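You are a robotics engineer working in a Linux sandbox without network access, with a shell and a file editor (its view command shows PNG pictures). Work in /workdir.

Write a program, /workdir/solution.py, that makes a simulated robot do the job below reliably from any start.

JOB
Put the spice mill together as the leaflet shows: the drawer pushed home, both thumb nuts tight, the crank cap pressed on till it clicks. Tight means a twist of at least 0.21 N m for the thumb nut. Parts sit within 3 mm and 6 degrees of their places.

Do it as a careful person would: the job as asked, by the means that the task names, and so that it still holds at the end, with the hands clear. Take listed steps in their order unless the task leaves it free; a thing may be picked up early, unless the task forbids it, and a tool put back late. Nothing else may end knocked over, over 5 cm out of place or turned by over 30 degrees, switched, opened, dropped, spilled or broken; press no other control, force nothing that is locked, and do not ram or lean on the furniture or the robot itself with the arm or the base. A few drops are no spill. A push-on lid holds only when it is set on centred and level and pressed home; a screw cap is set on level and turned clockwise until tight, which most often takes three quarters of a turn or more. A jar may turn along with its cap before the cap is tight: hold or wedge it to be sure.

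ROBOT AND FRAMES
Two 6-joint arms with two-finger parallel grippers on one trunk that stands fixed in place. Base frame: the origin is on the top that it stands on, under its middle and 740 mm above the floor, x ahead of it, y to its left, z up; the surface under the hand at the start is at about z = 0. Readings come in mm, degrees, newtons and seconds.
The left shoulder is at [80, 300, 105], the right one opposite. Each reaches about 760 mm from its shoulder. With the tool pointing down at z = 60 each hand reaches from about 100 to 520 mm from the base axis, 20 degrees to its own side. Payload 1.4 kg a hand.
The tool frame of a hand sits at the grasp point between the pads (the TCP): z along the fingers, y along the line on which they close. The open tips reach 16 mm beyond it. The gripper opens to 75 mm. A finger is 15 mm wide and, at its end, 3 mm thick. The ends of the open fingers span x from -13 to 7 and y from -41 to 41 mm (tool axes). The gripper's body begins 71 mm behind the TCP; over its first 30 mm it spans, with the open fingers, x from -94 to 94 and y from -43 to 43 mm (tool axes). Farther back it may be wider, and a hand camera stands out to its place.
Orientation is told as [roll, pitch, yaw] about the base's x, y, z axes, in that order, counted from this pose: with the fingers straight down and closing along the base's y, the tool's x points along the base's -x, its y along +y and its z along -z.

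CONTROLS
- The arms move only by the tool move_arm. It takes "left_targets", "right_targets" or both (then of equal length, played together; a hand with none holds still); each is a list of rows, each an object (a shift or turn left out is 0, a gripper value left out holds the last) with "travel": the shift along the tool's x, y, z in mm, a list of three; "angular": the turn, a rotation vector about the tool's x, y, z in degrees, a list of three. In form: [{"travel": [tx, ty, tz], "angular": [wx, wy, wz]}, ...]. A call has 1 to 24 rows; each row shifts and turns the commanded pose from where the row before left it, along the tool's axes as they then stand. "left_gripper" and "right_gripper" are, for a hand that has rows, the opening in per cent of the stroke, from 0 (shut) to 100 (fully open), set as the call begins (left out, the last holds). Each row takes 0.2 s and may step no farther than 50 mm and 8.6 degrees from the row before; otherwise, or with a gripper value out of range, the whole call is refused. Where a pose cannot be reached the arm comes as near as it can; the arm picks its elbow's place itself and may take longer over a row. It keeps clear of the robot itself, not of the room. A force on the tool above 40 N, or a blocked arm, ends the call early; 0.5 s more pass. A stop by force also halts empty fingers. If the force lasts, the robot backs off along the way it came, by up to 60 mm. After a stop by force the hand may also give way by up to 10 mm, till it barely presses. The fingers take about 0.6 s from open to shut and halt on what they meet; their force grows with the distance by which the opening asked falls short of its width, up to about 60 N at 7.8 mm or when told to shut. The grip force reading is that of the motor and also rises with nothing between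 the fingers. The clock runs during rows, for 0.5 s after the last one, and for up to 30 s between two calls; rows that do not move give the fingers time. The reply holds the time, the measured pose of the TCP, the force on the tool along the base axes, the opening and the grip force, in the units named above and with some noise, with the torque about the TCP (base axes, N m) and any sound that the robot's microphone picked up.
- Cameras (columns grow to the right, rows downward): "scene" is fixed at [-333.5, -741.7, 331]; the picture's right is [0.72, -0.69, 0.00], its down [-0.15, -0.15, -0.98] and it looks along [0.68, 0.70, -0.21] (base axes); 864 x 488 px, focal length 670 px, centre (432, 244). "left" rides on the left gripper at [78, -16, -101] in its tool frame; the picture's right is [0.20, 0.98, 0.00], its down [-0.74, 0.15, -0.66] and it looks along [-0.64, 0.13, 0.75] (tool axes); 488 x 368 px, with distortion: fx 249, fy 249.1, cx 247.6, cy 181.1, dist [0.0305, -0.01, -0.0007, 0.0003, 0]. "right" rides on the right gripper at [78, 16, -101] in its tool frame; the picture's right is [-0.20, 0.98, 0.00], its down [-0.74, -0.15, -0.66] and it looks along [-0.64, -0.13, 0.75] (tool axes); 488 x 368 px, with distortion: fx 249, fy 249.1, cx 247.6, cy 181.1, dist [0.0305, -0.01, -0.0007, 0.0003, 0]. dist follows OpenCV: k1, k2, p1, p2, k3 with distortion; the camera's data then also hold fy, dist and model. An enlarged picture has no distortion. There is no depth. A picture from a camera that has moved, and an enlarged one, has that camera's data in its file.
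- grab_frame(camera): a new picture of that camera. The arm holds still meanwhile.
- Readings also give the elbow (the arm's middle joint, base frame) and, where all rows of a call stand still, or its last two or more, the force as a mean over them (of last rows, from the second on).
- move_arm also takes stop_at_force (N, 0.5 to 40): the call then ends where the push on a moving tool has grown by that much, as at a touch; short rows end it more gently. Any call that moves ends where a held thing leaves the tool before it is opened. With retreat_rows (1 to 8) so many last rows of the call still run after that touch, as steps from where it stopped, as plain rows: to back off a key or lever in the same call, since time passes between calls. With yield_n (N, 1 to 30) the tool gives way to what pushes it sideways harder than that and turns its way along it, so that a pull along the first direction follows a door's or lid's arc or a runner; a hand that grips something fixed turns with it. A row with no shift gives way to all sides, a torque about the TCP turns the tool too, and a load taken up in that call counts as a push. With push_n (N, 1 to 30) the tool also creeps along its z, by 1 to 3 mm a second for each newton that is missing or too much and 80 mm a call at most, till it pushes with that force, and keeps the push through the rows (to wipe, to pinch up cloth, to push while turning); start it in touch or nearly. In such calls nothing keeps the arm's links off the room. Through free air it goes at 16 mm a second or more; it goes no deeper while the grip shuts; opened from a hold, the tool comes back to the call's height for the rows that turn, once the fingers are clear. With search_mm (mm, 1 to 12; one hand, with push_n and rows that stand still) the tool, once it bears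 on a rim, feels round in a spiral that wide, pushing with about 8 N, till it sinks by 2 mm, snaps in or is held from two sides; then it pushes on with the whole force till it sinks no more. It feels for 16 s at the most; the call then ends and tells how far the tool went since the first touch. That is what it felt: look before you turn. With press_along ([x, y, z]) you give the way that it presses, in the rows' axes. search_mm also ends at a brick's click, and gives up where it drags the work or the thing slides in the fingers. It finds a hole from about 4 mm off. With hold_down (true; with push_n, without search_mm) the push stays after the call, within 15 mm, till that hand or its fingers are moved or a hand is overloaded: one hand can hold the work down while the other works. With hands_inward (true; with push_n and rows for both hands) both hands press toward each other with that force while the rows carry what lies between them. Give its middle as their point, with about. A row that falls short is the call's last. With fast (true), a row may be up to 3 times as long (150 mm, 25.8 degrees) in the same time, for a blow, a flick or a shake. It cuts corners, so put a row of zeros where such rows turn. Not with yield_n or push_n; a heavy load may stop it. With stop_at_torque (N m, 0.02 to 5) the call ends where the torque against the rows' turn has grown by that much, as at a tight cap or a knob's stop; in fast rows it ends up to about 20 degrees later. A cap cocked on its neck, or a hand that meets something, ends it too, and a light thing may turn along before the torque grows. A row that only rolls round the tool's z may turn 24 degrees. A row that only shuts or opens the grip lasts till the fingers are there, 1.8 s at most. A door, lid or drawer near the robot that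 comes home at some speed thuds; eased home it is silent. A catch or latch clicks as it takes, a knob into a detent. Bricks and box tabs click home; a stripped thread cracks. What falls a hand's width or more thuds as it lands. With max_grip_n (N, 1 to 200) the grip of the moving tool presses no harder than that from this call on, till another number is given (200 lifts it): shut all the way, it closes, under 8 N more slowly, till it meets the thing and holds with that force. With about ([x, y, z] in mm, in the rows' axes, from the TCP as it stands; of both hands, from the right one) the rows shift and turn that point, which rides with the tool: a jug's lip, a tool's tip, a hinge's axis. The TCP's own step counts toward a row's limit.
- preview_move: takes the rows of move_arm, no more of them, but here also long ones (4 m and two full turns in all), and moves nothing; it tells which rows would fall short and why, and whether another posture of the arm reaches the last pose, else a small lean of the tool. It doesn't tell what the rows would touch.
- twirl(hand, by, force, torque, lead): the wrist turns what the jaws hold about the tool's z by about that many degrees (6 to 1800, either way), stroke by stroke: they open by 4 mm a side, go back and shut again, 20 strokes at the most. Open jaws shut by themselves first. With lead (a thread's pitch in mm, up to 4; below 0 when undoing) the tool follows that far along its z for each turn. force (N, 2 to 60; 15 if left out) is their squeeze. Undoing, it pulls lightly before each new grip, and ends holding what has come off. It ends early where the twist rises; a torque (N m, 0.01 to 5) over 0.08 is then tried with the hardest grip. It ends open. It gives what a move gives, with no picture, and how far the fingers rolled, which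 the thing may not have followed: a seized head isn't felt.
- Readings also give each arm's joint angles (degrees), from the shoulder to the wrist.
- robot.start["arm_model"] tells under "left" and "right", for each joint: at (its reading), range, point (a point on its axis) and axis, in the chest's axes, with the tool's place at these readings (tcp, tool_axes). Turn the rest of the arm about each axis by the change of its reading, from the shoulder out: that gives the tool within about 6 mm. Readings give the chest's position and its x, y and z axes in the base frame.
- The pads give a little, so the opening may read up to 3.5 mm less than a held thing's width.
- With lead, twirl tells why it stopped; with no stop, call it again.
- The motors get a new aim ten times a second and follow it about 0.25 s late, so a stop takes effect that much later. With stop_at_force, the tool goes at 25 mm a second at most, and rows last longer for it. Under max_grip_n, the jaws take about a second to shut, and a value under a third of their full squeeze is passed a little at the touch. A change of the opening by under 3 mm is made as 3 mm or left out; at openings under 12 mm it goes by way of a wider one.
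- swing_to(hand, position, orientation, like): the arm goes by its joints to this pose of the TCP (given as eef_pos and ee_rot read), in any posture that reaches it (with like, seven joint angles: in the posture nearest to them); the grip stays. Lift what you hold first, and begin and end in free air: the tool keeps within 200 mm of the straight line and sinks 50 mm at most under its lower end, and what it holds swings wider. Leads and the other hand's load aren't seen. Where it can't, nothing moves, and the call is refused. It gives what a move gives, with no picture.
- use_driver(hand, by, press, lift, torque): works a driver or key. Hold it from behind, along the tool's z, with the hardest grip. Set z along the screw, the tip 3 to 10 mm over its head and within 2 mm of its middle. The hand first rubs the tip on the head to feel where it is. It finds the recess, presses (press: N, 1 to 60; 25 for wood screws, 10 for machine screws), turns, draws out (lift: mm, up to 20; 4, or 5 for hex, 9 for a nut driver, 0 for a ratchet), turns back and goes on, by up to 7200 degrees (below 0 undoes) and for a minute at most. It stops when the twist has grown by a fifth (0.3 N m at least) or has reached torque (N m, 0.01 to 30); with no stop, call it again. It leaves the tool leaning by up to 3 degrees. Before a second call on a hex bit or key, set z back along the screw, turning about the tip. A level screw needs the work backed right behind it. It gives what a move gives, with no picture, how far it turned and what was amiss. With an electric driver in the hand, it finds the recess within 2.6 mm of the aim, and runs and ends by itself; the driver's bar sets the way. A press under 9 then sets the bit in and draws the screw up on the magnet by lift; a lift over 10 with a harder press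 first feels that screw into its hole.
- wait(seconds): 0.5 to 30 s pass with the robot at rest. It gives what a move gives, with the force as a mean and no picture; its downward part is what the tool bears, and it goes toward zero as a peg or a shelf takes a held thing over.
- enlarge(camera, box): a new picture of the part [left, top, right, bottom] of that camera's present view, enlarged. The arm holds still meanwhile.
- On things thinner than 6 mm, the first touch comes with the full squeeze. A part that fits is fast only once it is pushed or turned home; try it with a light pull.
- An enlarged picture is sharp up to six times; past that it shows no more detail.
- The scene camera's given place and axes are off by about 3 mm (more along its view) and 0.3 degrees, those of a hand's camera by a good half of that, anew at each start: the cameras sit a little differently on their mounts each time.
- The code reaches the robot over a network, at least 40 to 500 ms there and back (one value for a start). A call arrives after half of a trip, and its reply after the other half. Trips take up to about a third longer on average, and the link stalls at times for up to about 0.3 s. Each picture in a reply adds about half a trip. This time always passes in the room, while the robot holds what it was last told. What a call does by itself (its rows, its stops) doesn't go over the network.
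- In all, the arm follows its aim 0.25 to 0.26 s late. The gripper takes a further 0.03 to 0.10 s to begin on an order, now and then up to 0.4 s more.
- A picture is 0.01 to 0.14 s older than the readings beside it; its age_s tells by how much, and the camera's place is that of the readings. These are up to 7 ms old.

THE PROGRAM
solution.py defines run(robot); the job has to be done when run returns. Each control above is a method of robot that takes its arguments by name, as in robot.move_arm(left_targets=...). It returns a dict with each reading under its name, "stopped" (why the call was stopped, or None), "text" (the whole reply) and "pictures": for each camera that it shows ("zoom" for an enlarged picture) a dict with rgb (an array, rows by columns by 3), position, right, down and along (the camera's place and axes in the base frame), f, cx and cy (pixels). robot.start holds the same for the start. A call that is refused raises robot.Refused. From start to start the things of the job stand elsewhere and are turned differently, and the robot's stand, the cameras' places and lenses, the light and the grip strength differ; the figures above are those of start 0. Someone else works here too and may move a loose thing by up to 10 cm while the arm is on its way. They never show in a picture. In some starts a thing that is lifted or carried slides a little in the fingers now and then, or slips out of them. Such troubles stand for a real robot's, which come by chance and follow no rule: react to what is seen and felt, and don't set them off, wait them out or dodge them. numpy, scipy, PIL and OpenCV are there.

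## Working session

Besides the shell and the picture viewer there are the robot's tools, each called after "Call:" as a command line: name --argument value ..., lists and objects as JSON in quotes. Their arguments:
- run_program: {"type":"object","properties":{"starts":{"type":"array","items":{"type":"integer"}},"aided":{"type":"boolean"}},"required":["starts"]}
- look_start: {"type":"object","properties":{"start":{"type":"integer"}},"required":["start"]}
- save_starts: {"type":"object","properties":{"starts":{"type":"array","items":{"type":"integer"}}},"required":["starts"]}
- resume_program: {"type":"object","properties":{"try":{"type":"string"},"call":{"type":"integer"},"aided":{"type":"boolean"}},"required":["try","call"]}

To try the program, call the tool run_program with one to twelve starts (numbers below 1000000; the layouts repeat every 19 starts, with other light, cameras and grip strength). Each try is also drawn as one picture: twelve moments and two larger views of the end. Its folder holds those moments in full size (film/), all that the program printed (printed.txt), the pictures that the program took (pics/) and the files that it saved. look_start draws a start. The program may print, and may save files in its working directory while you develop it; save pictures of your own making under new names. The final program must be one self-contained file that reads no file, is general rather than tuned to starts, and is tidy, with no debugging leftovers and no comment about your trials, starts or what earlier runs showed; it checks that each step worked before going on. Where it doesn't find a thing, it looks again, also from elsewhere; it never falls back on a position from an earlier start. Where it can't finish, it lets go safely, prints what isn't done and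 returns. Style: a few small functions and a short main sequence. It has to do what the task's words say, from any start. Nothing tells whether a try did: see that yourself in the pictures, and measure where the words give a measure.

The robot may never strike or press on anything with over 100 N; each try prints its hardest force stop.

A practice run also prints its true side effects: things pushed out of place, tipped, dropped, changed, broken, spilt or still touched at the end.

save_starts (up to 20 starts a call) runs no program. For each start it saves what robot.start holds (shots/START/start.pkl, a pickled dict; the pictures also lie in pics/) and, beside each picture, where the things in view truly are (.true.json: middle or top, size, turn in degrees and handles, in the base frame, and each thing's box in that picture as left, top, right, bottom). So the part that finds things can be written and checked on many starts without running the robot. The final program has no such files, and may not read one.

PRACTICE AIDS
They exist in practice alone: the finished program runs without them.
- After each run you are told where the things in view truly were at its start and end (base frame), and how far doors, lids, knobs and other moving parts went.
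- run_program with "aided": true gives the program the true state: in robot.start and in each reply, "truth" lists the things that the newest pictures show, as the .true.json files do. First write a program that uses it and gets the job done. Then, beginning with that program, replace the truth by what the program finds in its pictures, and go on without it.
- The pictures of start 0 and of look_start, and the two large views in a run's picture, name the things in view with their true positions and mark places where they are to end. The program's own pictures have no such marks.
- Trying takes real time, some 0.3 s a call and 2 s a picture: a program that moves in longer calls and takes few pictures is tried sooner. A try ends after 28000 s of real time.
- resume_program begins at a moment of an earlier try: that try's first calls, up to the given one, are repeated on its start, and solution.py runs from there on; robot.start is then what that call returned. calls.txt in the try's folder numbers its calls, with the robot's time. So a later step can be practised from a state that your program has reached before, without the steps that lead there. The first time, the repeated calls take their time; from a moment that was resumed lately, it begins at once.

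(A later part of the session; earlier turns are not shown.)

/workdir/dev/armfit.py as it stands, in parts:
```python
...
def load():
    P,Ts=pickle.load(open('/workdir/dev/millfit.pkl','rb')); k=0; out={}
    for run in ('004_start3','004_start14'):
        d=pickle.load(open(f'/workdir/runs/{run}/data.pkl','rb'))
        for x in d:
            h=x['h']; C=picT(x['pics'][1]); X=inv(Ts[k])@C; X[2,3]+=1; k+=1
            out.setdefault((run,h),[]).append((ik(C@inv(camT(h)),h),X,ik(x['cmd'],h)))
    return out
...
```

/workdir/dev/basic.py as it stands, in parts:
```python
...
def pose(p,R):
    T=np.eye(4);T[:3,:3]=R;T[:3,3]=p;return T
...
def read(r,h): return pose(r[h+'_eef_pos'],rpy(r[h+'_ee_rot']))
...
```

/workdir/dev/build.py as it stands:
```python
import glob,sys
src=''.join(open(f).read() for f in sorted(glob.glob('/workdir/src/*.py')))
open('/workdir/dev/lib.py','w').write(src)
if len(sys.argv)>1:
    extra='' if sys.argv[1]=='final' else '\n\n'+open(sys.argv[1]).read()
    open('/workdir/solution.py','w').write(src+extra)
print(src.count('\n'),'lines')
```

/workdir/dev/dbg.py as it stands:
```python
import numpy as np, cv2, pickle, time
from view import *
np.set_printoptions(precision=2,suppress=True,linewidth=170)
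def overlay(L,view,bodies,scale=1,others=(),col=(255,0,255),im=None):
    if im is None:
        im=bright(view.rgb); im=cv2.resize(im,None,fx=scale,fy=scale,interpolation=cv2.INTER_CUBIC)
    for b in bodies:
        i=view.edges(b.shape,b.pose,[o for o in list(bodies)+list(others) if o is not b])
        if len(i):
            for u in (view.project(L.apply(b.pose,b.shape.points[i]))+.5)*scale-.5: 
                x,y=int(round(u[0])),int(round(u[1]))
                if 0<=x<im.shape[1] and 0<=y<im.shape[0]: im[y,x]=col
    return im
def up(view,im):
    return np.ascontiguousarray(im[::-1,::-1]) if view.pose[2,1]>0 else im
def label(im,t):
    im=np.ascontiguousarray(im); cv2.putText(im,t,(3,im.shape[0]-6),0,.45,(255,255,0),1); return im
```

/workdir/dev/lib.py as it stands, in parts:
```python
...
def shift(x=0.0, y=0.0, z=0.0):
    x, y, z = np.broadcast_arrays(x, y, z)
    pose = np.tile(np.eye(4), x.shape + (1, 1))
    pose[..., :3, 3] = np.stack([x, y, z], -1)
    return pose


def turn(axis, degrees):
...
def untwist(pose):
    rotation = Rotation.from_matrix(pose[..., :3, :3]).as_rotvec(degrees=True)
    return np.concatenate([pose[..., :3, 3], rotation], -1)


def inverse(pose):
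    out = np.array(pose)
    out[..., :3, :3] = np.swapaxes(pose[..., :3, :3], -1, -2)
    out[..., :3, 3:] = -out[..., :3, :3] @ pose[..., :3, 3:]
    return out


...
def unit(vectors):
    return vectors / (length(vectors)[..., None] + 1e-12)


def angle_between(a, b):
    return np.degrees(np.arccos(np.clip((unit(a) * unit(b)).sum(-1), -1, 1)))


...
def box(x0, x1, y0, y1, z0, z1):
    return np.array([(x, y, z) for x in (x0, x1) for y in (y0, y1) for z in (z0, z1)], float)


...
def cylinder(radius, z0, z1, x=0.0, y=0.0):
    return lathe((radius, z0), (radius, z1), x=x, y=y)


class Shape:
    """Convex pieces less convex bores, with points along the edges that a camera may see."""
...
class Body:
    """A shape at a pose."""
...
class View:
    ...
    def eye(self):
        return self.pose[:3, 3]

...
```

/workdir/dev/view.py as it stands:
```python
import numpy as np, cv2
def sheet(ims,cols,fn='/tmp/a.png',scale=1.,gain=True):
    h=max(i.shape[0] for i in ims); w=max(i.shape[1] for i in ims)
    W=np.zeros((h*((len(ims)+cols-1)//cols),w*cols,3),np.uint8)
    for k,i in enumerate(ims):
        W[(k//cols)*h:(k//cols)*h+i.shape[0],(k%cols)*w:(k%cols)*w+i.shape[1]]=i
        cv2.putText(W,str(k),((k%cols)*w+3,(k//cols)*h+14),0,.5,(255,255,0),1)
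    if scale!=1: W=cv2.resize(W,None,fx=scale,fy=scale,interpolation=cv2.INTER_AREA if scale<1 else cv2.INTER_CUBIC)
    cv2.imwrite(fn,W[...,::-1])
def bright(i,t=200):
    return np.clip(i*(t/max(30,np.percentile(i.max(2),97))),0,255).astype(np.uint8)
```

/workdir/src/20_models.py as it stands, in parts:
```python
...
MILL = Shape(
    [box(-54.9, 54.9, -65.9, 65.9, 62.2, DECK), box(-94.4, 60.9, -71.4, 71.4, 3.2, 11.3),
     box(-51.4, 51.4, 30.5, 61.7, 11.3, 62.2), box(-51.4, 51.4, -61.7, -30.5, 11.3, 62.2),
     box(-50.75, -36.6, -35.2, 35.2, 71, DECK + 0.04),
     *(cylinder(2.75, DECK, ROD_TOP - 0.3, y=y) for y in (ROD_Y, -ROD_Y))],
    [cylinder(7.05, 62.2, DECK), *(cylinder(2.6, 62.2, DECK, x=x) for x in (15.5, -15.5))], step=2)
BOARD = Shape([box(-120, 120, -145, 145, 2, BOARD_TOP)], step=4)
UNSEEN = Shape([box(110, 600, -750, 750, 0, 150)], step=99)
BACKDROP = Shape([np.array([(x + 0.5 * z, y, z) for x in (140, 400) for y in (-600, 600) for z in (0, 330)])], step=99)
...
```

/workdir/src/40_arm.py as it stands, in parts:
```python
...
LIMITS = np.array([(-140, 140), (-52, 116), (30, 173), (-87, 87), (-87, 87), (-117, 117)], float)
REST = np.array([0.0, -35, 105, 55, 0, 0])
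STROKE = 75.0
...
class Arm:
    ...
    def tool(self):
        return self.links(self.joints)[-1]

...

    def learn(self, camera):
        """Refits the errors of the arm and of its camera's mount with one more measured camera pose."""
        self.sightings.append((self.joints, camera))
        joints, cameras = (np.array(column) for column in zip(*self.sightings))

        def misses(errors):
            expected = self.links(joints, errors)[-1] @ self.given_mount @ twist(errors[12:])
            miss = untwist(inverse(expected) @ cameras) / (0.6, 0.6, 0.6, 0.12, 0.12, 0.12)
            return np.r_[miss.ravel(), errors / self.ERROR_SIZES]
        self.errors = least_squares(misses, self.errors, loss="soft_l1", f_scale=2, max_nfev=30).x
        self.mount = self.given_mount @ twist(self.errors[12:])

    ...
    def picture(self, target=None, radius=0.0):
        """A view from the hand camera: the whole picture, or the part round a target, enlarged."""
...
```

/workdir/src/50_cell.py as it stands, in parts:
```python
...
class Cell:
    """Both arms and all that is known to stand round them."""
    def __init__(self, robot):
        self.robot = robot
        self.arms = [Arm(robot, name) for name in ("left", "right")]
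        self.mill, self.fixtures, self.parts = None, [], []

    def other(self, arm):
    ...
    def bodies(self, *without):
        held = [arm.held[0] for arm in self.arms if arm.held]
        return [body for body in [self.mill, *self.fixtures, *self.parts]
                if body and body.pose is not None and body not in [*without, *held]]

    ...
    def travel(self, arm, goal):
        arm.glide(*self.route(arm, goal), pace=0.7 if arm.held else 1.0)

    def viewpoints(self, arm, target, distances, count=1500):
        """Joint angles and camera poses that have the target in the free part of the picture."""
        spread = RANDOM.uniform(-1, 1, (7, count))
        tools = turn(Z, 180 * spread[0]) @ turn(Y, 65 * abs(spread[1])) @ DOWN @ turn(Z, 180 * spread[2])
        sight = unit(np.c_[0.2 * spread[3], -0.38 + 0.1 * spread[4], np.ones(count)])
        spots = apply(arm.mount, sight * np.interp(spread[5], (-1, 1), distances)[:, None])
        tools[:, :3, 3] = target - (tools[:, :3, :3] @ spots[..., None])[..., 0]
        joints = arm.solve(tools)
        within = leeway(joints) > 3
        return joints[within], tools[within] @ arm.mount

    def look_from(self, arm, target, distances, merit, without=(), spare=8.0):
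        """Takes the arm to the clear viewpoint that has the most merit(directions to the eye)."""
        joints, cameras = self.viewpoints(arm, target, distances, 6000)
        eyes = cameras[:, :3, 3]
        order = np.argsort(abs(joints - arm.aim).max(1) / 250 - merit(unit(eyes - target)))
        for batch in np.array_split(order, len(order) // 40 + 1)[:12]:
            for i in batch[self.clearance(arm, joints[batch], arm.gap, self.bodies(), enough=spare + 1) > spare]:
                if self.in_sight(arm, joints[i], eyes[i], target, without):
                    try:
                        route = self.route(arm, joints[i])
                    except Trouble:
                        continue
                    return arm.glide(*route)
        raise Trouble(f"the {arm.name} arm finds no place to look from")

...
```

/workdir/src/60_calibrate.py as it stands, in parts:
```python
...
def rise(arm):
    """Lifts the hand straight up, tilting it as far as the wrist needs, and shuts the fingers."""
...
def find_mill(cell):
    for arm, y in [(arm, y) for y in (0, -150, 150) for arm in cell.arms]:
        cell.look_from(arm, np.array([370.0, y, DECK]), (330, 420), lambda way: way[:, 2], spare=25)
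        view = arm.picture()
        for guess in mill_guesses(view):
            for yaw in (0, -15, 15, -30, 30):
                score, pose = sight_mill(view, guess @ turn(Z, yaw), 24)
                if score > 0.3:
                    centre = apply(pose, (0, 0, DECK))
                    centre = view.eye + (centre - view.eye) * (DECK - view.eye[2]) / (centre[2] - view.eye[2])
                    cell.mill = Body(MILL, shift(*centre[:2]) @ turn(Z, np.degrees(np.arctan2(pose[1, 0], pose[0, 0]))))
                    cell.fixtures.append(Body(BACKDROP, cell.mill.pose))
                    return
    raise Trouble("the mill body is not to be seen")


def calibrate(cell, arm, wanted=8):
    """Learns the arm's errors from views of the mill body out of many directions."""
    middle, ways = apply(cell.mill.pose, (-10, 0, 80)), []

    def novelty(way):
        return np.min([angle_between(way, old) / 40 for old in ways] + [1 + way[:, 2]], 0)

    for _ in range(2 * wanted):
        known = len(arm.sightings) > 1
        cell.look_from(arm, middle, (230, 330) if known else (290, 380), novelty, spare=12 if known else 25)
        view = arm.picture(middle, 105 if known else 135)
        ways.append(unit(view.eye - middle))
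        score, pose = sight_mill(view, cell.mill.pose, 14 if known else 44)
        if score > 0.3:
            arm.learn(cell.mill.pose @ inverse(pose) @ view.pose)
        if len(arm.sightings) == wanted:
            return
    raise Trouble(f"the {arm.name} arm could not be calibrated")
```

View /workdir/runs/009_start15/cal.png

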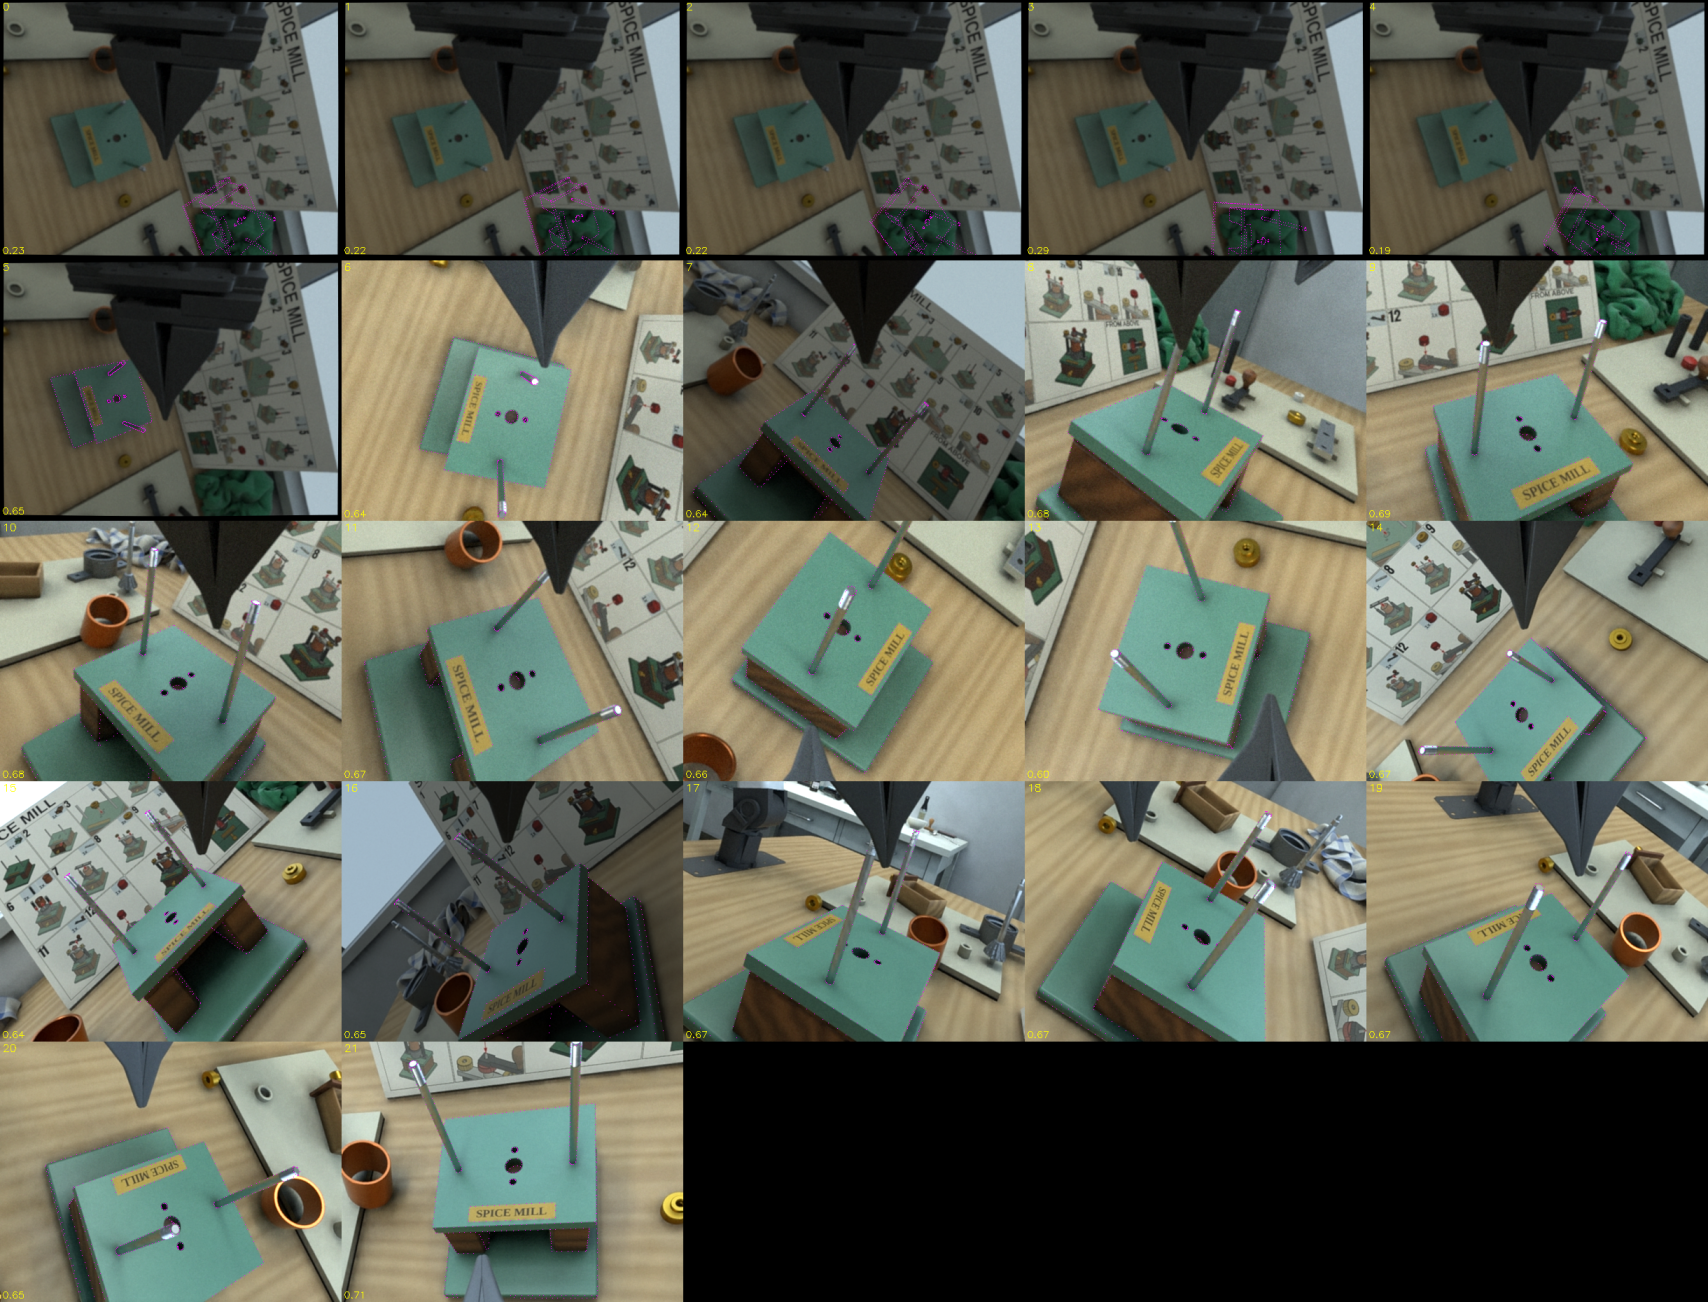

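```bash
cd /workdir; python3 - <<'E'
s=open('src/60_calibrate.py').read()
s=s.replace('if score > 0.3:','if score > 0.45:')
s=s.replace('''                    cell.fixtures.append(Body(BACKDROP, cell.mill.pose))
''','''                    cell.backdrop.pose = cell.mill.pose
''')
s=s.replace('''            arm.learn(cell.mill.pose @ inverse(pose) @ view.pose)
''','''            arm.sightings.append((arm.joints, cell.mill.pose @ inverse(pose) @ view.pose))
            arm.learn()
''')
s+='''

def square_up(cell):
    """Moves the mill's pose, and all that is measured from it, till the arms' feet are where they belong."""
    for _ in range(3):
        left, right = (arm.foot[:3, 3] + arm.errors[:3] for arm in cell.arms)
        x, y, _ = (left + right) / 2
        motion = shift(60) @ turn(Z, np.degrees(np.arctan2(*(left - right)[:2]))) @ shift(-x, -y)
        cell.mill.pose = cell.backdrop.pose = motion @ cell.mill.pose
        for arm in cell.arms:
            arm.sightings = [(joints, motion @ camera) for joints, camera in arm.sightings]
            arm.learn()


def prepare(cell):
    for arm in cell.arms:
        rise(arm)
    find_mill(cell)
    for arm in cell.arms:
        calibrate(cell, arm)
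        cell.park(arm)
    square_up(cell)
'''
open('src/60_calibrate.py','w').write(s)
s=open('src/40_arm.py').read()
s=s.replace('''    def learn(self, camera):
        """Refits the errors of the arm and of its camera's mount with one more measured camera pose."""
        self.sightings.append((self.joints, camera))
''','''    def learn(self):
        """Fits the errors of the arm and of its camera's mount to the measured camera poses."""
''')
s=s.replace("REST = np.array([0.0, -35, 105, 55, 0, 0])","REST = np.array([0.0, -38, 102, 58, 0, 0])")
open('src/40_arm.py','w').write(s)
s=open('src/50_cell.py').read()
s=s.replace('''        self.mill, self.fixtures, self.parts = None, [], []
''','''        self.mill, self.backdrop, self.unseen = Body(MILL, None), Body(BACKDROP, None), Body(UNSEEN, np.eye(4))
        self.fixtures, self.parts = [], []
''')
s=s.replace('''[self.mill, *self.fixtures, *self.parts]
                if body and body.pose''','''[self.mill, self.backdrop, self.unseen, *self.fixtures, *self.parts]
                if body.pose''')
s=s.replace('''    def viewpoints(''','''    def park(self, arm):
        self.travel(arm, REST + (np.sign(arm.foot[1, 3]) * 25, 0, 0, 0, 0, 0))

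    def viewpoints(''')
open('src/50_cell.py','w').write(s)
E
cat >> dev/dbg.py <<'E'
MILLXY={s:((337.5 if s<2 else 387.5),y) for s,y in enumerate([10,110,110,-40,10,110,10,10,-190,-190,-190,60,60,-90,-40,110,110,10,110])}
def startno():
    import os
    return int(os.getcwd().split('start')[-1].split('_')[0])
class Spy:
    "forwards calls, keeps the newest truth"
    def __init__(s,robot): s.r=robot; s.start=robot.start; s.Refused=robot.Refused; s.truth=[]; s.calls=0; s.take(robot.start)
    def take(s,rep):
        new=[t for t in rep.get('truth',[]) if 'size' in t]
        for t in new:
            same=[o for o in s.truth if o['name']==t['name']]
            two=t['name'] in('thumb nut','black pillar')
            if same and (not two or len(same)==2 or min(np.linalg.norm(np.subtract(o['centre'],t['centre'])) for o in same)<5):
                s.truth.remove(min(same,key=lambda o:np.linalg.norm(np.subtract(o['centre'],t['centre']))))
            s.truth.append(t)
    def __getattr__(s,n):
        f=getattr(s.r,n)
        def g(**k):
            r=f(**k); s.calls+=1; s.take(r); return r
        return g
def to_mine(L,cell):
    x,y=MILLXY[startno()%19]
    return cell.mill.pose@L.inverse(L.shift(x,y))
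E
cat > dev/t2.py <<'E'
def run(robot):
    import sys,time,types,pickle; sys.path.insert(0,'/workdir/dev')
    import dbg
    L=types.SimpleNamespace(**globals())
    robot=dbg.Spy(robot); cell=Cell(robot); prepare(cell); S=dbg.startno()
    print(untwist(cell.mill.pose),[a.errors[:6] for a in cell.arms])
    W=dbg.to_mine(L,cell); data=[]
    for arm,s in zip(cell.arms,(1,-1)):
        for x in (220,450):
            tgt=np.array([x,cell.mill.pose[1,3]+s*300,10.])
            cell.look_from(arm,tgt,(300,380),lambda w:w[:,2]); arm.picture()
        cell.park(arm)
    bodies={}
    for i,t in enumerate(robot.truth):
        n=t['name']
        if n=='mill body': continue
        sx,sy,sz=t['size']
        if 'board' in n: b=Body(Shape([box(-145,145,-120,120,-12,-1)],step=99),W@shift(*t['centre'])@turn(Z,t['yaw']))
        elif t['tilt']>5 and t['tilt']<175:
            r=max(t['size'])/2*1.1; h=t['centre'][2]; b=Body(Shape([box(-r,r,-r,r,-h,h+3)],step=99),W@shift(*t['centre']))
        elif n=='burr shaft': b=Body(Shape([cylinder(16,-66,-25),cylinder(7,-66,66)],step=99),W@shift(*t['centre']))
        else: b=Body(Shape([box(-sx/2,sx/2,-sy/2,sy/2,-sz/2,sz/2)],step=99),W@shift(*t['centre'])@turn(Z,t['yaw']))
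        b.t=t; cell.parts.append(b)
    print([(b.t['name'],b.t['size']) for b in cell.parts])
    cell.unseen.pose=None
    want={15:['brass bush','burr shaft','ring burr','spice drawer','thumb nut','white spacer','mill crank','bridge bar','black pillar','red grind ring','red crank cap','copper hopper','cream burr board'],
          13:['red crank cap','brass bush'],8:['brass bush','ring burr'],11:['burr shaft','copper hopper'],9:['white spacer'],12:['ring burr','red grind ring']}[S]
    for arm in cell.arms:
        for b in cell.parts:
            t=b.t; c=b.pose[:3,3]
            if t['name'] not in want or (c[1]>cell.mill.pose[1,3])!=(arm.name=='left'): continue
            r=max(t['size'])*.62; ways=[]
            if 'board' in t['name']: r=190
            for k in range(7):
                def novelty(w): return np.min([angle_between(w,o)/40 for o in ways]+[1+w[:,2]],0)
                try: cell.look_from(arm,c,(max(135,r*1.6),max(190,r*2.2)),novelty,without=[b])
                except Trouble as e: print(t['name'],e); continue
                ways.append(unit((arm.tool@arm.mount)[:3,3]-c))
                zs=[(c,r)]
                if t['name']=='burr shaft' and t['tilt']<5: zs+=[(c+(0,0,48),22),(c-(0,0,48),24)]
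                if t['name']=='burr shaft' and t['tilt']>5: zs+=[(c+sg*45*np.array([np.cos(a),np.sin(a),0]),30) for sg in (1,-1) for a in [np.radians(t['yaw'])]] if k<1 else []
                if t['name']=='mill crank': zs+=[(c+(0,35,-15),17)]
                for tg,rr in zs:
                    v=arm.picture(tg,rr)
                    data.append(dict(t=t,pic=dict(rgb=v.rgb,f=v.focal[0],fy=v.focal[1],cx=v.centre[0]+.5,cy=v.centre[1]+.5),pose=inverse(W)@v.pose,tool=inverse(W)@arm.tool,r=rr))
            pickle.dump(data,open('data.pkl','wb'))
        cell.park(arm)
    pickle.dump(robot.truth,open('truth.pkl','wb'))
E
python3 dev/build.py dev/t2.py
```

```text
779 lines
```

Call:
run_program --starts '[15,13,8,11]' --aided true

```text
start 15: the program crashed; ended at 64 s after 42 calls; force stops 0; side effects: none; picture: runs/010_start15/film.png
truly, at the start (base frame, mm): spice drawer middle [349.0, 449.0, 35.0], turned -117.0 degrees; brass bush middle [246.0, 278.0, 11.0], turned -178.0 degrees; burr shaft middle [507.0, 353.0, 78.0], turned -162.0 degrees; ring burr middle [510.0, 442.0, 31.0], turned 10.0 degrees; copper hopper middle [418.0, 272.0, 32.0], turned -20.0 degrees; black pillar middle [473.0, -210.0, 48.0], turned -90.0 degrees; black pillar middle [473.0, -270.0, 48.0], turned -90.0 degrees; bridge bar middle [273.0, -160.0, 24.0], turned -90.0 degrees; white spacer middle [330.0, -304.0, 19.0], turned 75.0 degrees; red grind ring middle [194.0, -119.0, 5.0], turned 145.0 degrees; mill crank middle [408.0, -150.0, 41.0], turned -90.0 degrees; thumb nut middle [318.0, -189.0, 19.0], turned 64.0 degrees; red crank cap middle [443.0, -213.0, 21.0], turned -91.0 degrees; cream parts board middle [373.0, -190.0, 13.0], turned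 -90.0 degrees; cream burr board middle [381.0, 409.0, 14.0], turned -92.0 degrees; mill body middle [371.0, 110.0, 87.0], turned -90.0 degrees
truly, at the end (base frame, mm): spice drawer middle [349.0, 449.0, 35.0], turned -117.0 degrees; brass bush middle [246.0, 278.0, 11.0], turned -178.0 degrees; burr shaft middle [507.0, 353.0, 78.0], turned -162.0 degrees; ring burr middle [510.0, 442.0, 31.0], turned 10.0 degrees; copper hopper middle [418.0, 272.0, 32.0], turned -20.0 degrees; black pillar middle [473.0, -210.0, 48.0], turned -90.0 degrees; black pillar middle [473.0, -270.0, 48.0], turned -90.0 degrees; bridge bar middle [273.0, -160.0, 24.0], turned -90.0 degrees; white spacer middle [330.0, -304.0, 19.0], turned 75.0 degrees; red grind ring middle [194.0, -119.0, 5.0], turned 145.0 degrees; mill crank middle [408.0, -150.0, 41.0], turned -90.0 degrees; thumb nut middle [318.0, -189.0, 19.0], turned 64.0 degrees; thumb nut middle [379.0, -33.0, 7.0], turned -45.0 degrees; red crank cap middle [443.0, -213.0, 21.0], turned -91.0 degrees; cream burr board middle [381.0, 409.0, 14.0], turned -92.0 degrees; cream parts board middle [373.0, -190.0, 13.0], turned -90.0 degrees
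[395.78  91.9    0.     0.     0.    -3.05] [array([-0.  ,  2.71, -3.  ,  0.07, -0.62, -0.01]), array([ 0.  , -2.71, -3.91, -0.39, -0.97, -0.01])]
Traceback (most recent call last):
  File "solution.py", line 792, in run
    cell.look_from(arm,tgt,(300,380),lambda w:w[:,2]); arm.picture()
    ~~~~~~~~~~~~~~^^^^^^^^^^^^^^^^^^^^^^^^^^^^^^^^^^^
  File "solution.py", line 668, in look_from
    raise Trouble(f"the {arm.name} arm finds no place to look from")
<run_path>.Trouble: the left arm finds no place to look from

start 13: the program ran to its end; ended at 143 s after 83 calls; force stops 0; side effects: none; picture: runs/010_start13/film.png
truly, at the start (base frame, mm): spice drawer middle [346.0, 276.0, 35.0], turned 24.0 degrees; brass bush middle [185.0, 105.0, 9.0], turned 81.0 degrees; burr shaft middle [434.0, 98.0, 78.0], turned -137.0 degrees; ring burr middle [499.0, 225.0, 31.0], turned 95.0 degrees; black pillar middle [481.0, -434.0, 48.0], turned -91.0 degrees; black pillar middle [480.0, -494.0, 48.0], turned -91.0 degrees; bridge bar middle [281.0, -381.0, 24.0], turned -91.0 degrees; white spacer middle [400.0, -488.0, 19.0], turned -96.0 degrees; red grind ring middle [166.0, -467.0, 5.0], turned 37.0 degrees; mill crank middle [417.0, -373.0, 41.0], turned -91.0 degrees; thumb nut middle [340.0, -497.0, 19.0], turned 25.0 degrees; thumb nut middle [337.0, -419.0, 19.0], turned 155.0 degrees; red crank cap middle [362.0, -276.0, 10.0], turned -178.0 degrees; cream burr board middle [373.0, 210.0, 14.0], turned -90.0 degrees; cream parts board middle [381.0, -412.0, 13.0], turned -91.0 degrees; checked tea towel middle [662.0, 307.0, 19.0], its own corners [[662.0, 178.0, 2.0], [709.0, 263.0, 1.0], [575.0, 417.0, 10.0], [642.0, 344.0, 37.0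]], 21% lying open
truly, at the end (base frame, mm): spice drawer middle [346.0, 276.0, 35.0], turned 24.0 degrees; brass bush middle [185.0, 105.0, 9.0], turned 81.0 degrees; burr shaft middle [434.0, 98.0, 78.0], turned -137.0 degrees; ring burr middle [499.0, 225.0, 31.0], turned 95.0 degrees; copper hopper middle [316.0, 116.0, 36.0], turned -14.0 degrees; black pillar middle [480.0, -494.0, 48.0], turned -91.0 degrees; bridge bar middle [281.0, -381.0, 24.0], turned -91.0 degrees; white spacer middle [400.0, -488.0, 19.0], turned -96.0 degrees; mill crank middle [417.0, -373.0, 41.0], turned -91.0 degrees; thumb nut middle [337.0, -419.0, 19.0], turned 155.0 degrees; red crank cap middle [362.0, -276.0, 10.0], turned -178.0 degrees; cream parts board middle [381.0, -412.0, 13.0], turned -91.0 degrees; cream burr board middle [373.0, 210.0, 14.0], turned -90.0 degrees; mill body middle [371.0, -90.0, 87.0], turned -90.0 degrees; green staff t-shirt middle [634.0, -464.0, 46.0], its own corners (two of the hem, then the upper outer ends) [[536.0, -421.0, 2.0], [568.0, -440.0, 2.0], [537.0, -503.0, 31.0], [539.0, -490.0, 4.0]], the middle of its top edge [693.0, -485.0, 79.0], 12% lying open
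truly, parts that move: brown carton left bottom flap turns from 90 (shut) to 0 (open) degrees: 0 at the start, 0 to 0 on the way, 0 at the end
[384.31 -97.2    0.     0.     0.    -1.34] [array([-0.  ,  0.76,  1.66,  0.12, -1.16, -0.  ]), array([ 0.  , -0.76, -5.19,  0.14, -0.98, -0.  ])]
[('mill leaflet', [420.0, 193.0, 265.0]), ('spice drawer', [72.0, 122.0, 46.0]), ('brass bush', [24.0, 23.0, 17.0]), ('burr shaft', [32.0, 32.0, 132.0]), ('ring burr', [120.0, 58.0, 38.0]), ('copper hopper', [51.0, 51.0, 48.0]), ('black pillar', [16.0, 15.0, 72.0]), ('black pillar', [16.0, 15.0, 72.0]), ('bridge bar', [120.0, 22.0, 8.0]), ('white spacer', [18.0, 17.0, 14.0]), ('red grind ring', [34.0, 32.0, 9.0]), ('mill crank', [92.0, 24.0, 42.0]), ('thumb nut', [28.0, 27.0, 14.0]), ('thumb nut', [28.0, 27.0, 14.0]), ('red crank cap', [20.0, 20.0, 17.0]), ('cream parts board', [240.0, 290.0, 26.0]), ('cream burr board', [240.0, 290.0, 28.0])]

start 8: the program ran to its end; ended at 148 s after 84 calls; force stops 0; side effects: none; picture: runs/010_start8/film.png
truly, at the start (base frame, mm): spice drawer middle [257.0, 170.0, 35.0], turned -79.0 degrees; brass bush middle [210.0, -37.0, 9.0], turned 72.0 degrees; burr shaft middle [507.0, 0.0, 78.0], turned -19.0 degrees; ring burr middle [483.0, 241.0, 28.0], turned -158.0 degrees; copper hopper middle [377.0, 167.0, 36.0], turned 94.0 degrees; black pillar middle [473.0, -510.0, 48.0], turned -90.0 degrees; black pillar middle [473.0, -570.0, 48.0], turned -90.0 degrees; bridge bar middle [273.0, -460.0, 24.0], turned -90.0 degrees; white spacer middle [420.0, -580.0, 19.0], turned 27.0 degrees; red grind ring middle [166.0, -594.0, 5.0], turned -82.0 degrees; mill crank middle [408.0, -450.0, 41.0], turned -90.0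 degrees; thumb nut middle [350.0, -409.0, 19.0], turned 67.0 degrees; thumb nut middle [339.0, -501.0, 19.0], turned 138.0 degrees; red crank cap middle [508.0, -562.0, 21.0], turned -64.0 degrees; cream burr board middle [373.0, 110.0, 14.0], turned -90.0 degrees; cream parts board middle [373.0, -490.0, 13.0], turned -90.0 degrees
truly, at the end (base frame, mm): spice drawer middle [257.0, 170.0, 35.0], turned -79.0 degrees; brass bush middle [210.0, -37.0, 9.0], turned 72.0 degrees; burr shaft middle [507.0, 0.0, 78.0], turned -19.0 degrees; ring burr middle [483.0, 241.0, 28.0], turned -158.0 degrees; copper hopper middle [377.0, 167.0, 36.0], turned 94.0 degrees; black pillar middle [473.0, -510.0, 48.0], turned -90.0 degrees; black pillar middle [473.0, -570.0, 48.0], turned -90.0 degrees; bridge bar middle [273.0, -460.0, 24.0], turned -90.0 degrees; white spacer middle [420.0, -580.0, 19.0], turned 27.0 degrees; red grind ring middle [166.0, -594.0, 5.0], turned -82.0 degrees; mill crank middle [408.0, -450.0, 41.0], turned -90.0 degrees; thumb nut middle [350.0, -409.0, 19.0], turned 67.0 degrees; thumb nut middle [339.0, -501.0, 19.0], turned 138.0 degrees; red crank cap middle [508.0, -562.0, 21.0], turned -64.0 degrees; cream parts board middle [373.0, -490.0, 13.0], turned -90.0 degrees; mill body middle [371.0, -190.0, 87.0], turned -90.0 degrees
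[ 382.81 -183.56    0.      0.      0.      1.19] [array([ 0.  ,  1.04, -3.51,  0.17, -0.76,  0.  ]), array([-0.  , -1.04,  0.24,  0.12, -0.79,  0.  ])]
[('mill leaflet', [420.0, 193.0, 265.0]), ('cream burr board', [240.0, 290.0, 28.0]), ('spice drawer', [72.0, 122.0, 46.0]), ('brass bush', [24.0, 23.0, 17.0]), ('burr shaft', [32.0, 32.0, 132.0]), ('ring burr', [120.0, 58.0, 38.0]), ('copper hopper', [51.0, 51.0, 48.0]), ('black pillar', [16.0, 15.0, 72.0]), ('black pillar', [16.0, 15.0, 72.0]), ('bridge bar', [120.0, 22.0, 8.0]), ('white spacer', [18.0, 17.0, 14.0]), ('red grind ring', [34.0, 32.0, 9.0]), ('mill crank', [92.0, 24.0, 42.0]), ('thumb nut', [28.0, 27.0, 14.0]), ('thumb nut', [28.0, 27.0, 14.0]), ('red crank cap', [20.0, 20.0, 17.0]), ('cream parts board', [240.0, 290.0, 26.0])]

start 11: the program crashed; ended at 92 s after 47 calls; force stops 0; side effects: none; picture: runs/010_start11/film.png
truly, at the start (base frame, mm): spice drawer middle [327.0, 431.0, 35.0], turned 142.0 degrees; brass bush middle [197.0, 317.0, 9.0], turned -126.0 degrees; burr shaft middle [507.0, 201.0, 16.0], turned -156.0 degrees; ring burr middle [491.0, 432.0, 31.0], turned 73.0 degrees; copper hopper middle [373.0, 300.0, 36.0], turned -90.0 degrees; black pillar middle [473.0, -260.0, 48.0], turned -90.0 degrees; black pillar middle [473.0, -320.0, 48.0], turned -90.0 degrees; bridge bar middle [273.0, -210.0, 24.0], turned -90.0 degrees; white spacer middle [505.0, -243.0, 19.0], turned 64.0 degrees; red grind ring middle [175.0, -237.0, 5.0], turned 143.0 degrees; mill crank middle [408.0, -200.0, 41.0], turned -90.0 degrees; thumb nut middle [307.0, -121.0, 19.0], turned 165.0 degrees; thumb nut middle [477.0, -88.0, 7.0], turned 110.0 degrees; red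 crank cap middle [508.0, -174.0, 21.0], turned 162.0 degrees; cream parts board middle [373.0, -240.0, 13.0], turned -90.0 degrees; cream burr board middle [373.0, 360.0, 14.0], turned -90.0 degrees
truly, at the end (base frame, mm): spice drawer middle [327.0, 431.0, 35.0], turned 142.0 degrees; brass bush middle [197.0, 317.0, 9.0], turned -126.0 degrees; burr shaft middle [507.0, 201.0, 16.0], turned -156.0 degrees; ring burr middle [491.0, 432.0, 31.0], turned 73.0 degrees; copper hopper middle [373.0, 300.0, 36.0], turned -90.0 degrees; black pillar middle [473.0, -260.0, 48.0], turned -90.0 degrees; black pillar middle [473.0, -320.0, 48.0], turned -90.0 degrees; bridge bar middle [273.0, -210.0, 24.0], turned -90.0 degrees; white spacer middle [505.0, -243.0, 19.0], turned 64.0 degrees; red grind ring middle [175.0, -237.0, 5.0], turned 143.0 degrees; mill crank middle [408.0, -200.0, 41.0], turned -90.0 degrees; thumb nut middle [307.0, -121.0, 19.0], turned 165.0 degrees; thumb nut middle [477.0, -88.0, 7.0], turned 110.0 degrees; red crank cap middle [508.0, -174.0, 21.0], turned 162.0 degrees; cream burr board middle [373.0, 360.0, 14.0], turned -90.0 degrees; cream parts board middle [373.0, -240.0, 13.0], turned -90.0 degrees
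[386.34  63.58   0.     0.     0.     0.65] [array([-0.  , -3.73, -3.39, -0.22, -1.04,  0.  ]), array([ 0.  ,  3.73, -9.86,  0.02, -0.79,  0.  ])]
Traceback (most recent call last):
  File "solution.py", line 792, in run
    cell.look_from(arm,tgt,(300,380),lambda w:w[:,2]); arm.picture()
    ~~~~~~~~~~~~~~^^^^^^^^^^^^^^^^^^^^^^^^^^^^^^^^^^^
  File "solution.py", line 668, in look_from
    raise Trouble(f"the {arm.name} arm finds no place to look from")
<run_path>.Trouble: the right arm finds no place to look from
```

```bash
cd /workdir; python3 - <<'E'
s=open('src/50_cell.py').read()
s=s.replace("len(order) // 40 + 1)[:12]:","len(order) // 40 + 1):")
open('src/50_cell.py','w').write(s)
s=open('dev/t2.py').read()
s=s.replace("cell.look_from(arm,tgt,(300,380),lambda w:w[:,2])","cell.look_from(arm,tgt,(200,380),lambda w:w[:,2])").replace("    print([(b.t['name'],b.t['size']) for b in cell.parts])\n","").replace("if n=='mill body': continue","if n in('mill body','mill leaflet') or 'cloth' in n or 'shirt' in n: continue")
s=s.replace("box(-145,145,-120,120,-12,-1)","box(-120,120,-145,145,-12,-1)")
open('dev/t2.py','w').write(s)
E
python3 dev/build.py dev/t2.py; grep -h -A8 '"cream parts board"' shots/3/pics/000_scene.true.json | head -20; python3 -c "
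import json
for t in json.load(open('shots/3/pics/000_scene.true.json'))['things']: print(t)"
```

```text
779 lines
{"time_s": 0.0, "things": [{"name": "spice drawer", "centre": [311.0, 249.0, 35.0], "size": [72.0, 122.0, 46.0], "yaw": -173.0, "tilt": 0, "foot_top_z": [12.0, 58.0], "box": [226, 270, 296, 321]}, {"name": "brass bush", "centre": [244.0, 164.0, 21.0], "size": [24.0, 23.0, 17.0], "yaw": 32.0, "tilt": 0, "foot_top_z": [12.0, 29.0], "box": [305, 312, 318, 326]}, {"name": "burr shaft", "centre": [504.0, 207.0, 78.0], "size": [32.0, 32.0, 132.0], "yaw": 145.0, "tilt": 0, "foot_top_z": [12.0, 145.0], "box": [242, 176, 270, 207]}, {"name": "ring burr", "centre": [454.0, 339.0, 31.0], "size": [120.0, 58.0, 38.0], "yaw": 116.0, "tilt": 0, "foot_top_z": [12.0, 50.0], "box": [175, 221, 221, 265]}, {"name": "copper hopper", "centre": [358.0, 142.0, 36.0], "size": [51.0, 51.0, 48.0], "yaw": 109.0, "tilt": 0, "foot_top_z": [12.0, 60.0], "box": [293, 242, 324, 273]}, {"name": "black pillar", "centre": [465.0, -374.0, 48.0], "size": [16.0, 15.0, 72.0], "yaw": -90.0, "tilt": 0, "foot_top_z": [12.0, 85.0], "box": [539, 127, 554, 149]}, {"name": "black pillar", "centre": [465.0, -434.0, 48.0], "size": [16.0, 15.0, 72.0], "yaw": -90.0, "tilt": 0, "foot_top_z": [12.0, 85.0], "box": [567, 119, 583, 142]}, {"name": "bridge bar", "centre": [265.0, -325.0, 24.0], "size": [120.0, 22.0, 8.0], "yaw": -90.0, "tilt": 0, "foot_top_z": [20.0, 28.0], "box": [522, 227, 584, 254]}, {"name": "white spacer", "centre": [365.0, -446.0, 19.0], "size": [18.0, 17.0, 14.0], "yaw": 159.0, "tilt": 0, "foot_top_z": [12.0, 26.0], "box": [588, 174, 598, 185]}, {"name": "red grind ring", "centre": [216.0, -303.0, 15.0], "size": [34.0, 32.0, 9.0], "yaw": -52.0, "tilt": 43, "foot_top_z": [-4.0, 34.0], "box":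 [540, 259, 559, 277]}, {"name": "mill crank", "centre": [400.0, -314.0, 41.0], "size": [92.0, 24.0, 42.0], "yaw": -90.0, "tilt": 0, "foot_top_z": [20.0, 62.0], "box": [503, 164, 551, 191]}, {"name": "thumb nut", "centre": [479.0, -247.0, 19.0], "size": [28.0, 27.0, 14.0], "yaw": 161.0, "tilt": 0, "foot_top_z": [12.0, 26.0], "box": [476, 147, 490, 161]}, {"name": "thumb nut", "centre": [447.0, -298.0, 19.0], "size": [28.0, 27.0, 14.0], "yaw": -18.0, "tilt": 0, "foot_top_z": [12.0, 26.0], "box": [504, 154, 519, 169]}, {"name": "red crank cap", "centre": [308.0, -456.0, 21.0], "size": [20.0, 20.0, 17.0], "yaw": 112.0, "tilt": 0, "foot_top_z": [12.0, 29.0], "box": [602, 198, 614, 210]}, {"name": "cream burr board", "centre": [368.0, 251.0, 14.0], "size": [240.0, 290.0, 28.0], "yaw": -87.0, "tilt": 0, "foot_top_z": [0.0, 28.0], "box": [188, 186, 336, 362]}, {"name": "cream parts board", "centre": [365.0, -355.0, 13.0], "size": [240.0, 290.0, 26.0], "yaw": -90.0, "tilt": 0, "foot_top_z": [0.0, 26.0], "box": [472, 115, 631, 277]}]}
{'name': 'spice drawer', 'centre': [311.0, 249.0, 35.0], 'size': [72.0, 122.0, 46.0], 'yaw': -173.0, 'tilt': 0, 'foot_top_z': [12.0, 58.0], 'box': [226, 270, 296, 321]}
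{'name': 'brass bush', 'centre': [244.0, 164.0, 21.0], 'size': [24.0, 23.0, 17.0], 'yaw': 32.0, 'tilt': 0, 'foot_top_z': [12.0, 29.0], 'box': [305, 312, 318, 326]}
{'name': 'burr shaft', 'centre': [504.0, 207.0, 78.0], 'size': [32.0, 32.0, 132.0], 'yaw': 145.0, 'tilt': 0, 'foot_top_z': [12.0, 145.0], 'box': [242, 176, 270, 207]}
{'name': 'ring burr', 'centre': [454.0, 339.0, 31.0], 'size': [120.0, 58.0, 38.0], 'yaw': 116.0, 'tilt': 0, 'foot_top_z': [12.0, 50.0], 'box': [175, 221, 221, 265]}
{'name': 'copper hopper', 'centre': [358.0, 142.0, 36.0], 'size': [51.0, 51.0, 48.0], 'yaw': 109.0, 'tilt': 0, 'foot_top_z': [12.0, 60.0], 'box': [293, 242, 324, 273]}
{'name': 'black pillar', 'centre': [465.0, -374.0, 48.0], 'size': [16.0, 15.0, 72.0], 'yaw': -90.0, 'tilt': 0, 'foot_top_z': [12.0, 85.0], 'box': [539, 127, 554, 149]}
{'name': 'black pillar', 'centre': [465.0, -434.0, 48.0], 'size': [16.0, 15.0, 72.0], 'yaw': -90.0, 'tilt': 0, 'foot_top_z': [12.0, 85.0], 'box': [567, 119, 583, 142]}
{'name': 'bridge bar', 'centre': [265.0, -325.0, 24.0], 'size': [120.0, 22.0, 8.0], 'yaw': -90.0, 'tilt': 0, 'foot_top_z': [20.0, 28.0], 'box': [522, 227, 584, 254]}
{'name': 'white spacer', 'centre': [365.0, -446.0, 19.0], 'size': [18.0, 17.0, 14.0], 'yaw': 159.0, 'tilt': 0, 'foot_top_z': [12.0, 26.0], 'box': [588, 174, 598, 185]}
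{'name': 'red grind ring', 'centre': [216.0, -303.0, 15.0], 'size': [34.0, 32.0, 9.0], 'yaw': -52.0, 'tilt': 43, 'foot_top_z': [-4.0, 34.0], 'box': [540, 259, 559, 277]}
{'name': 'mill crank', 'centre': [400.0, -314.0, 41.0], 'size': [92.0, 24.0, 42.0], 'yaw': -90.0, 'tilt': 0, 'foot_top_z': [20.0, 62.0], 'box': [503, 164, 551, 191]}
{'name': 'thumb nut', 'centre': [479.0, -247.0, 19.0], 'size': [28.0, 27.0, 14.0], 'yaw': 161.0, 'tilt': 0, 'foot_top_z': [12.0, 26.0], 'box': [476, 147, 490, 161]}
{'name': 'thumb nut', 'centre': [447.0, -298.0, 19.0], 'size': [28.0, 27.0, 14.0], 'yaw': -18.0, 'tilt': 0, 'foot_top_z': [12.0, 26.0], 'box': [504, 154, 519, 169]}
{'name': 'red crank cap', 'centre': [308.0, -456.0, 21.0], 'size': [20.0, 20.0, 17.0], 'yaw': 112.0, 'tilt': 0, 'foot_top_z': [12.0, 29.0], 'box': [602, 198, 614, 210]}
{'name': 'cream burr board', 'centre': [368.0, 251.0, 14.0], 'size': [240.0, 290.0, 28.0], 'yaw': -87.0, 'tilt': 0, 'foot_top_z': [0.0, 28.0], 'box': [188, 186, 336, 362]}
{'name': 'cream parts board', 'centre': [365.0, -355.0, 13.0], 'size': [240.0, 290.0, 26.0], 'yaw': -90.0, 'tilt': 0, 'foot_top_z': [0.0, 26.0], 'box': [472, 115, 631, 277]}
```

```bash
cd /workdir; sed -i 's/box(-120, 120, -145, 145, 2, BOARD_TOP)/box(-145, 145, -120, 120, 2, BOARD_TOP)/' src/20_models.py; python3 dev/build.py dev/t2.py
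```

```text
779 lines
```

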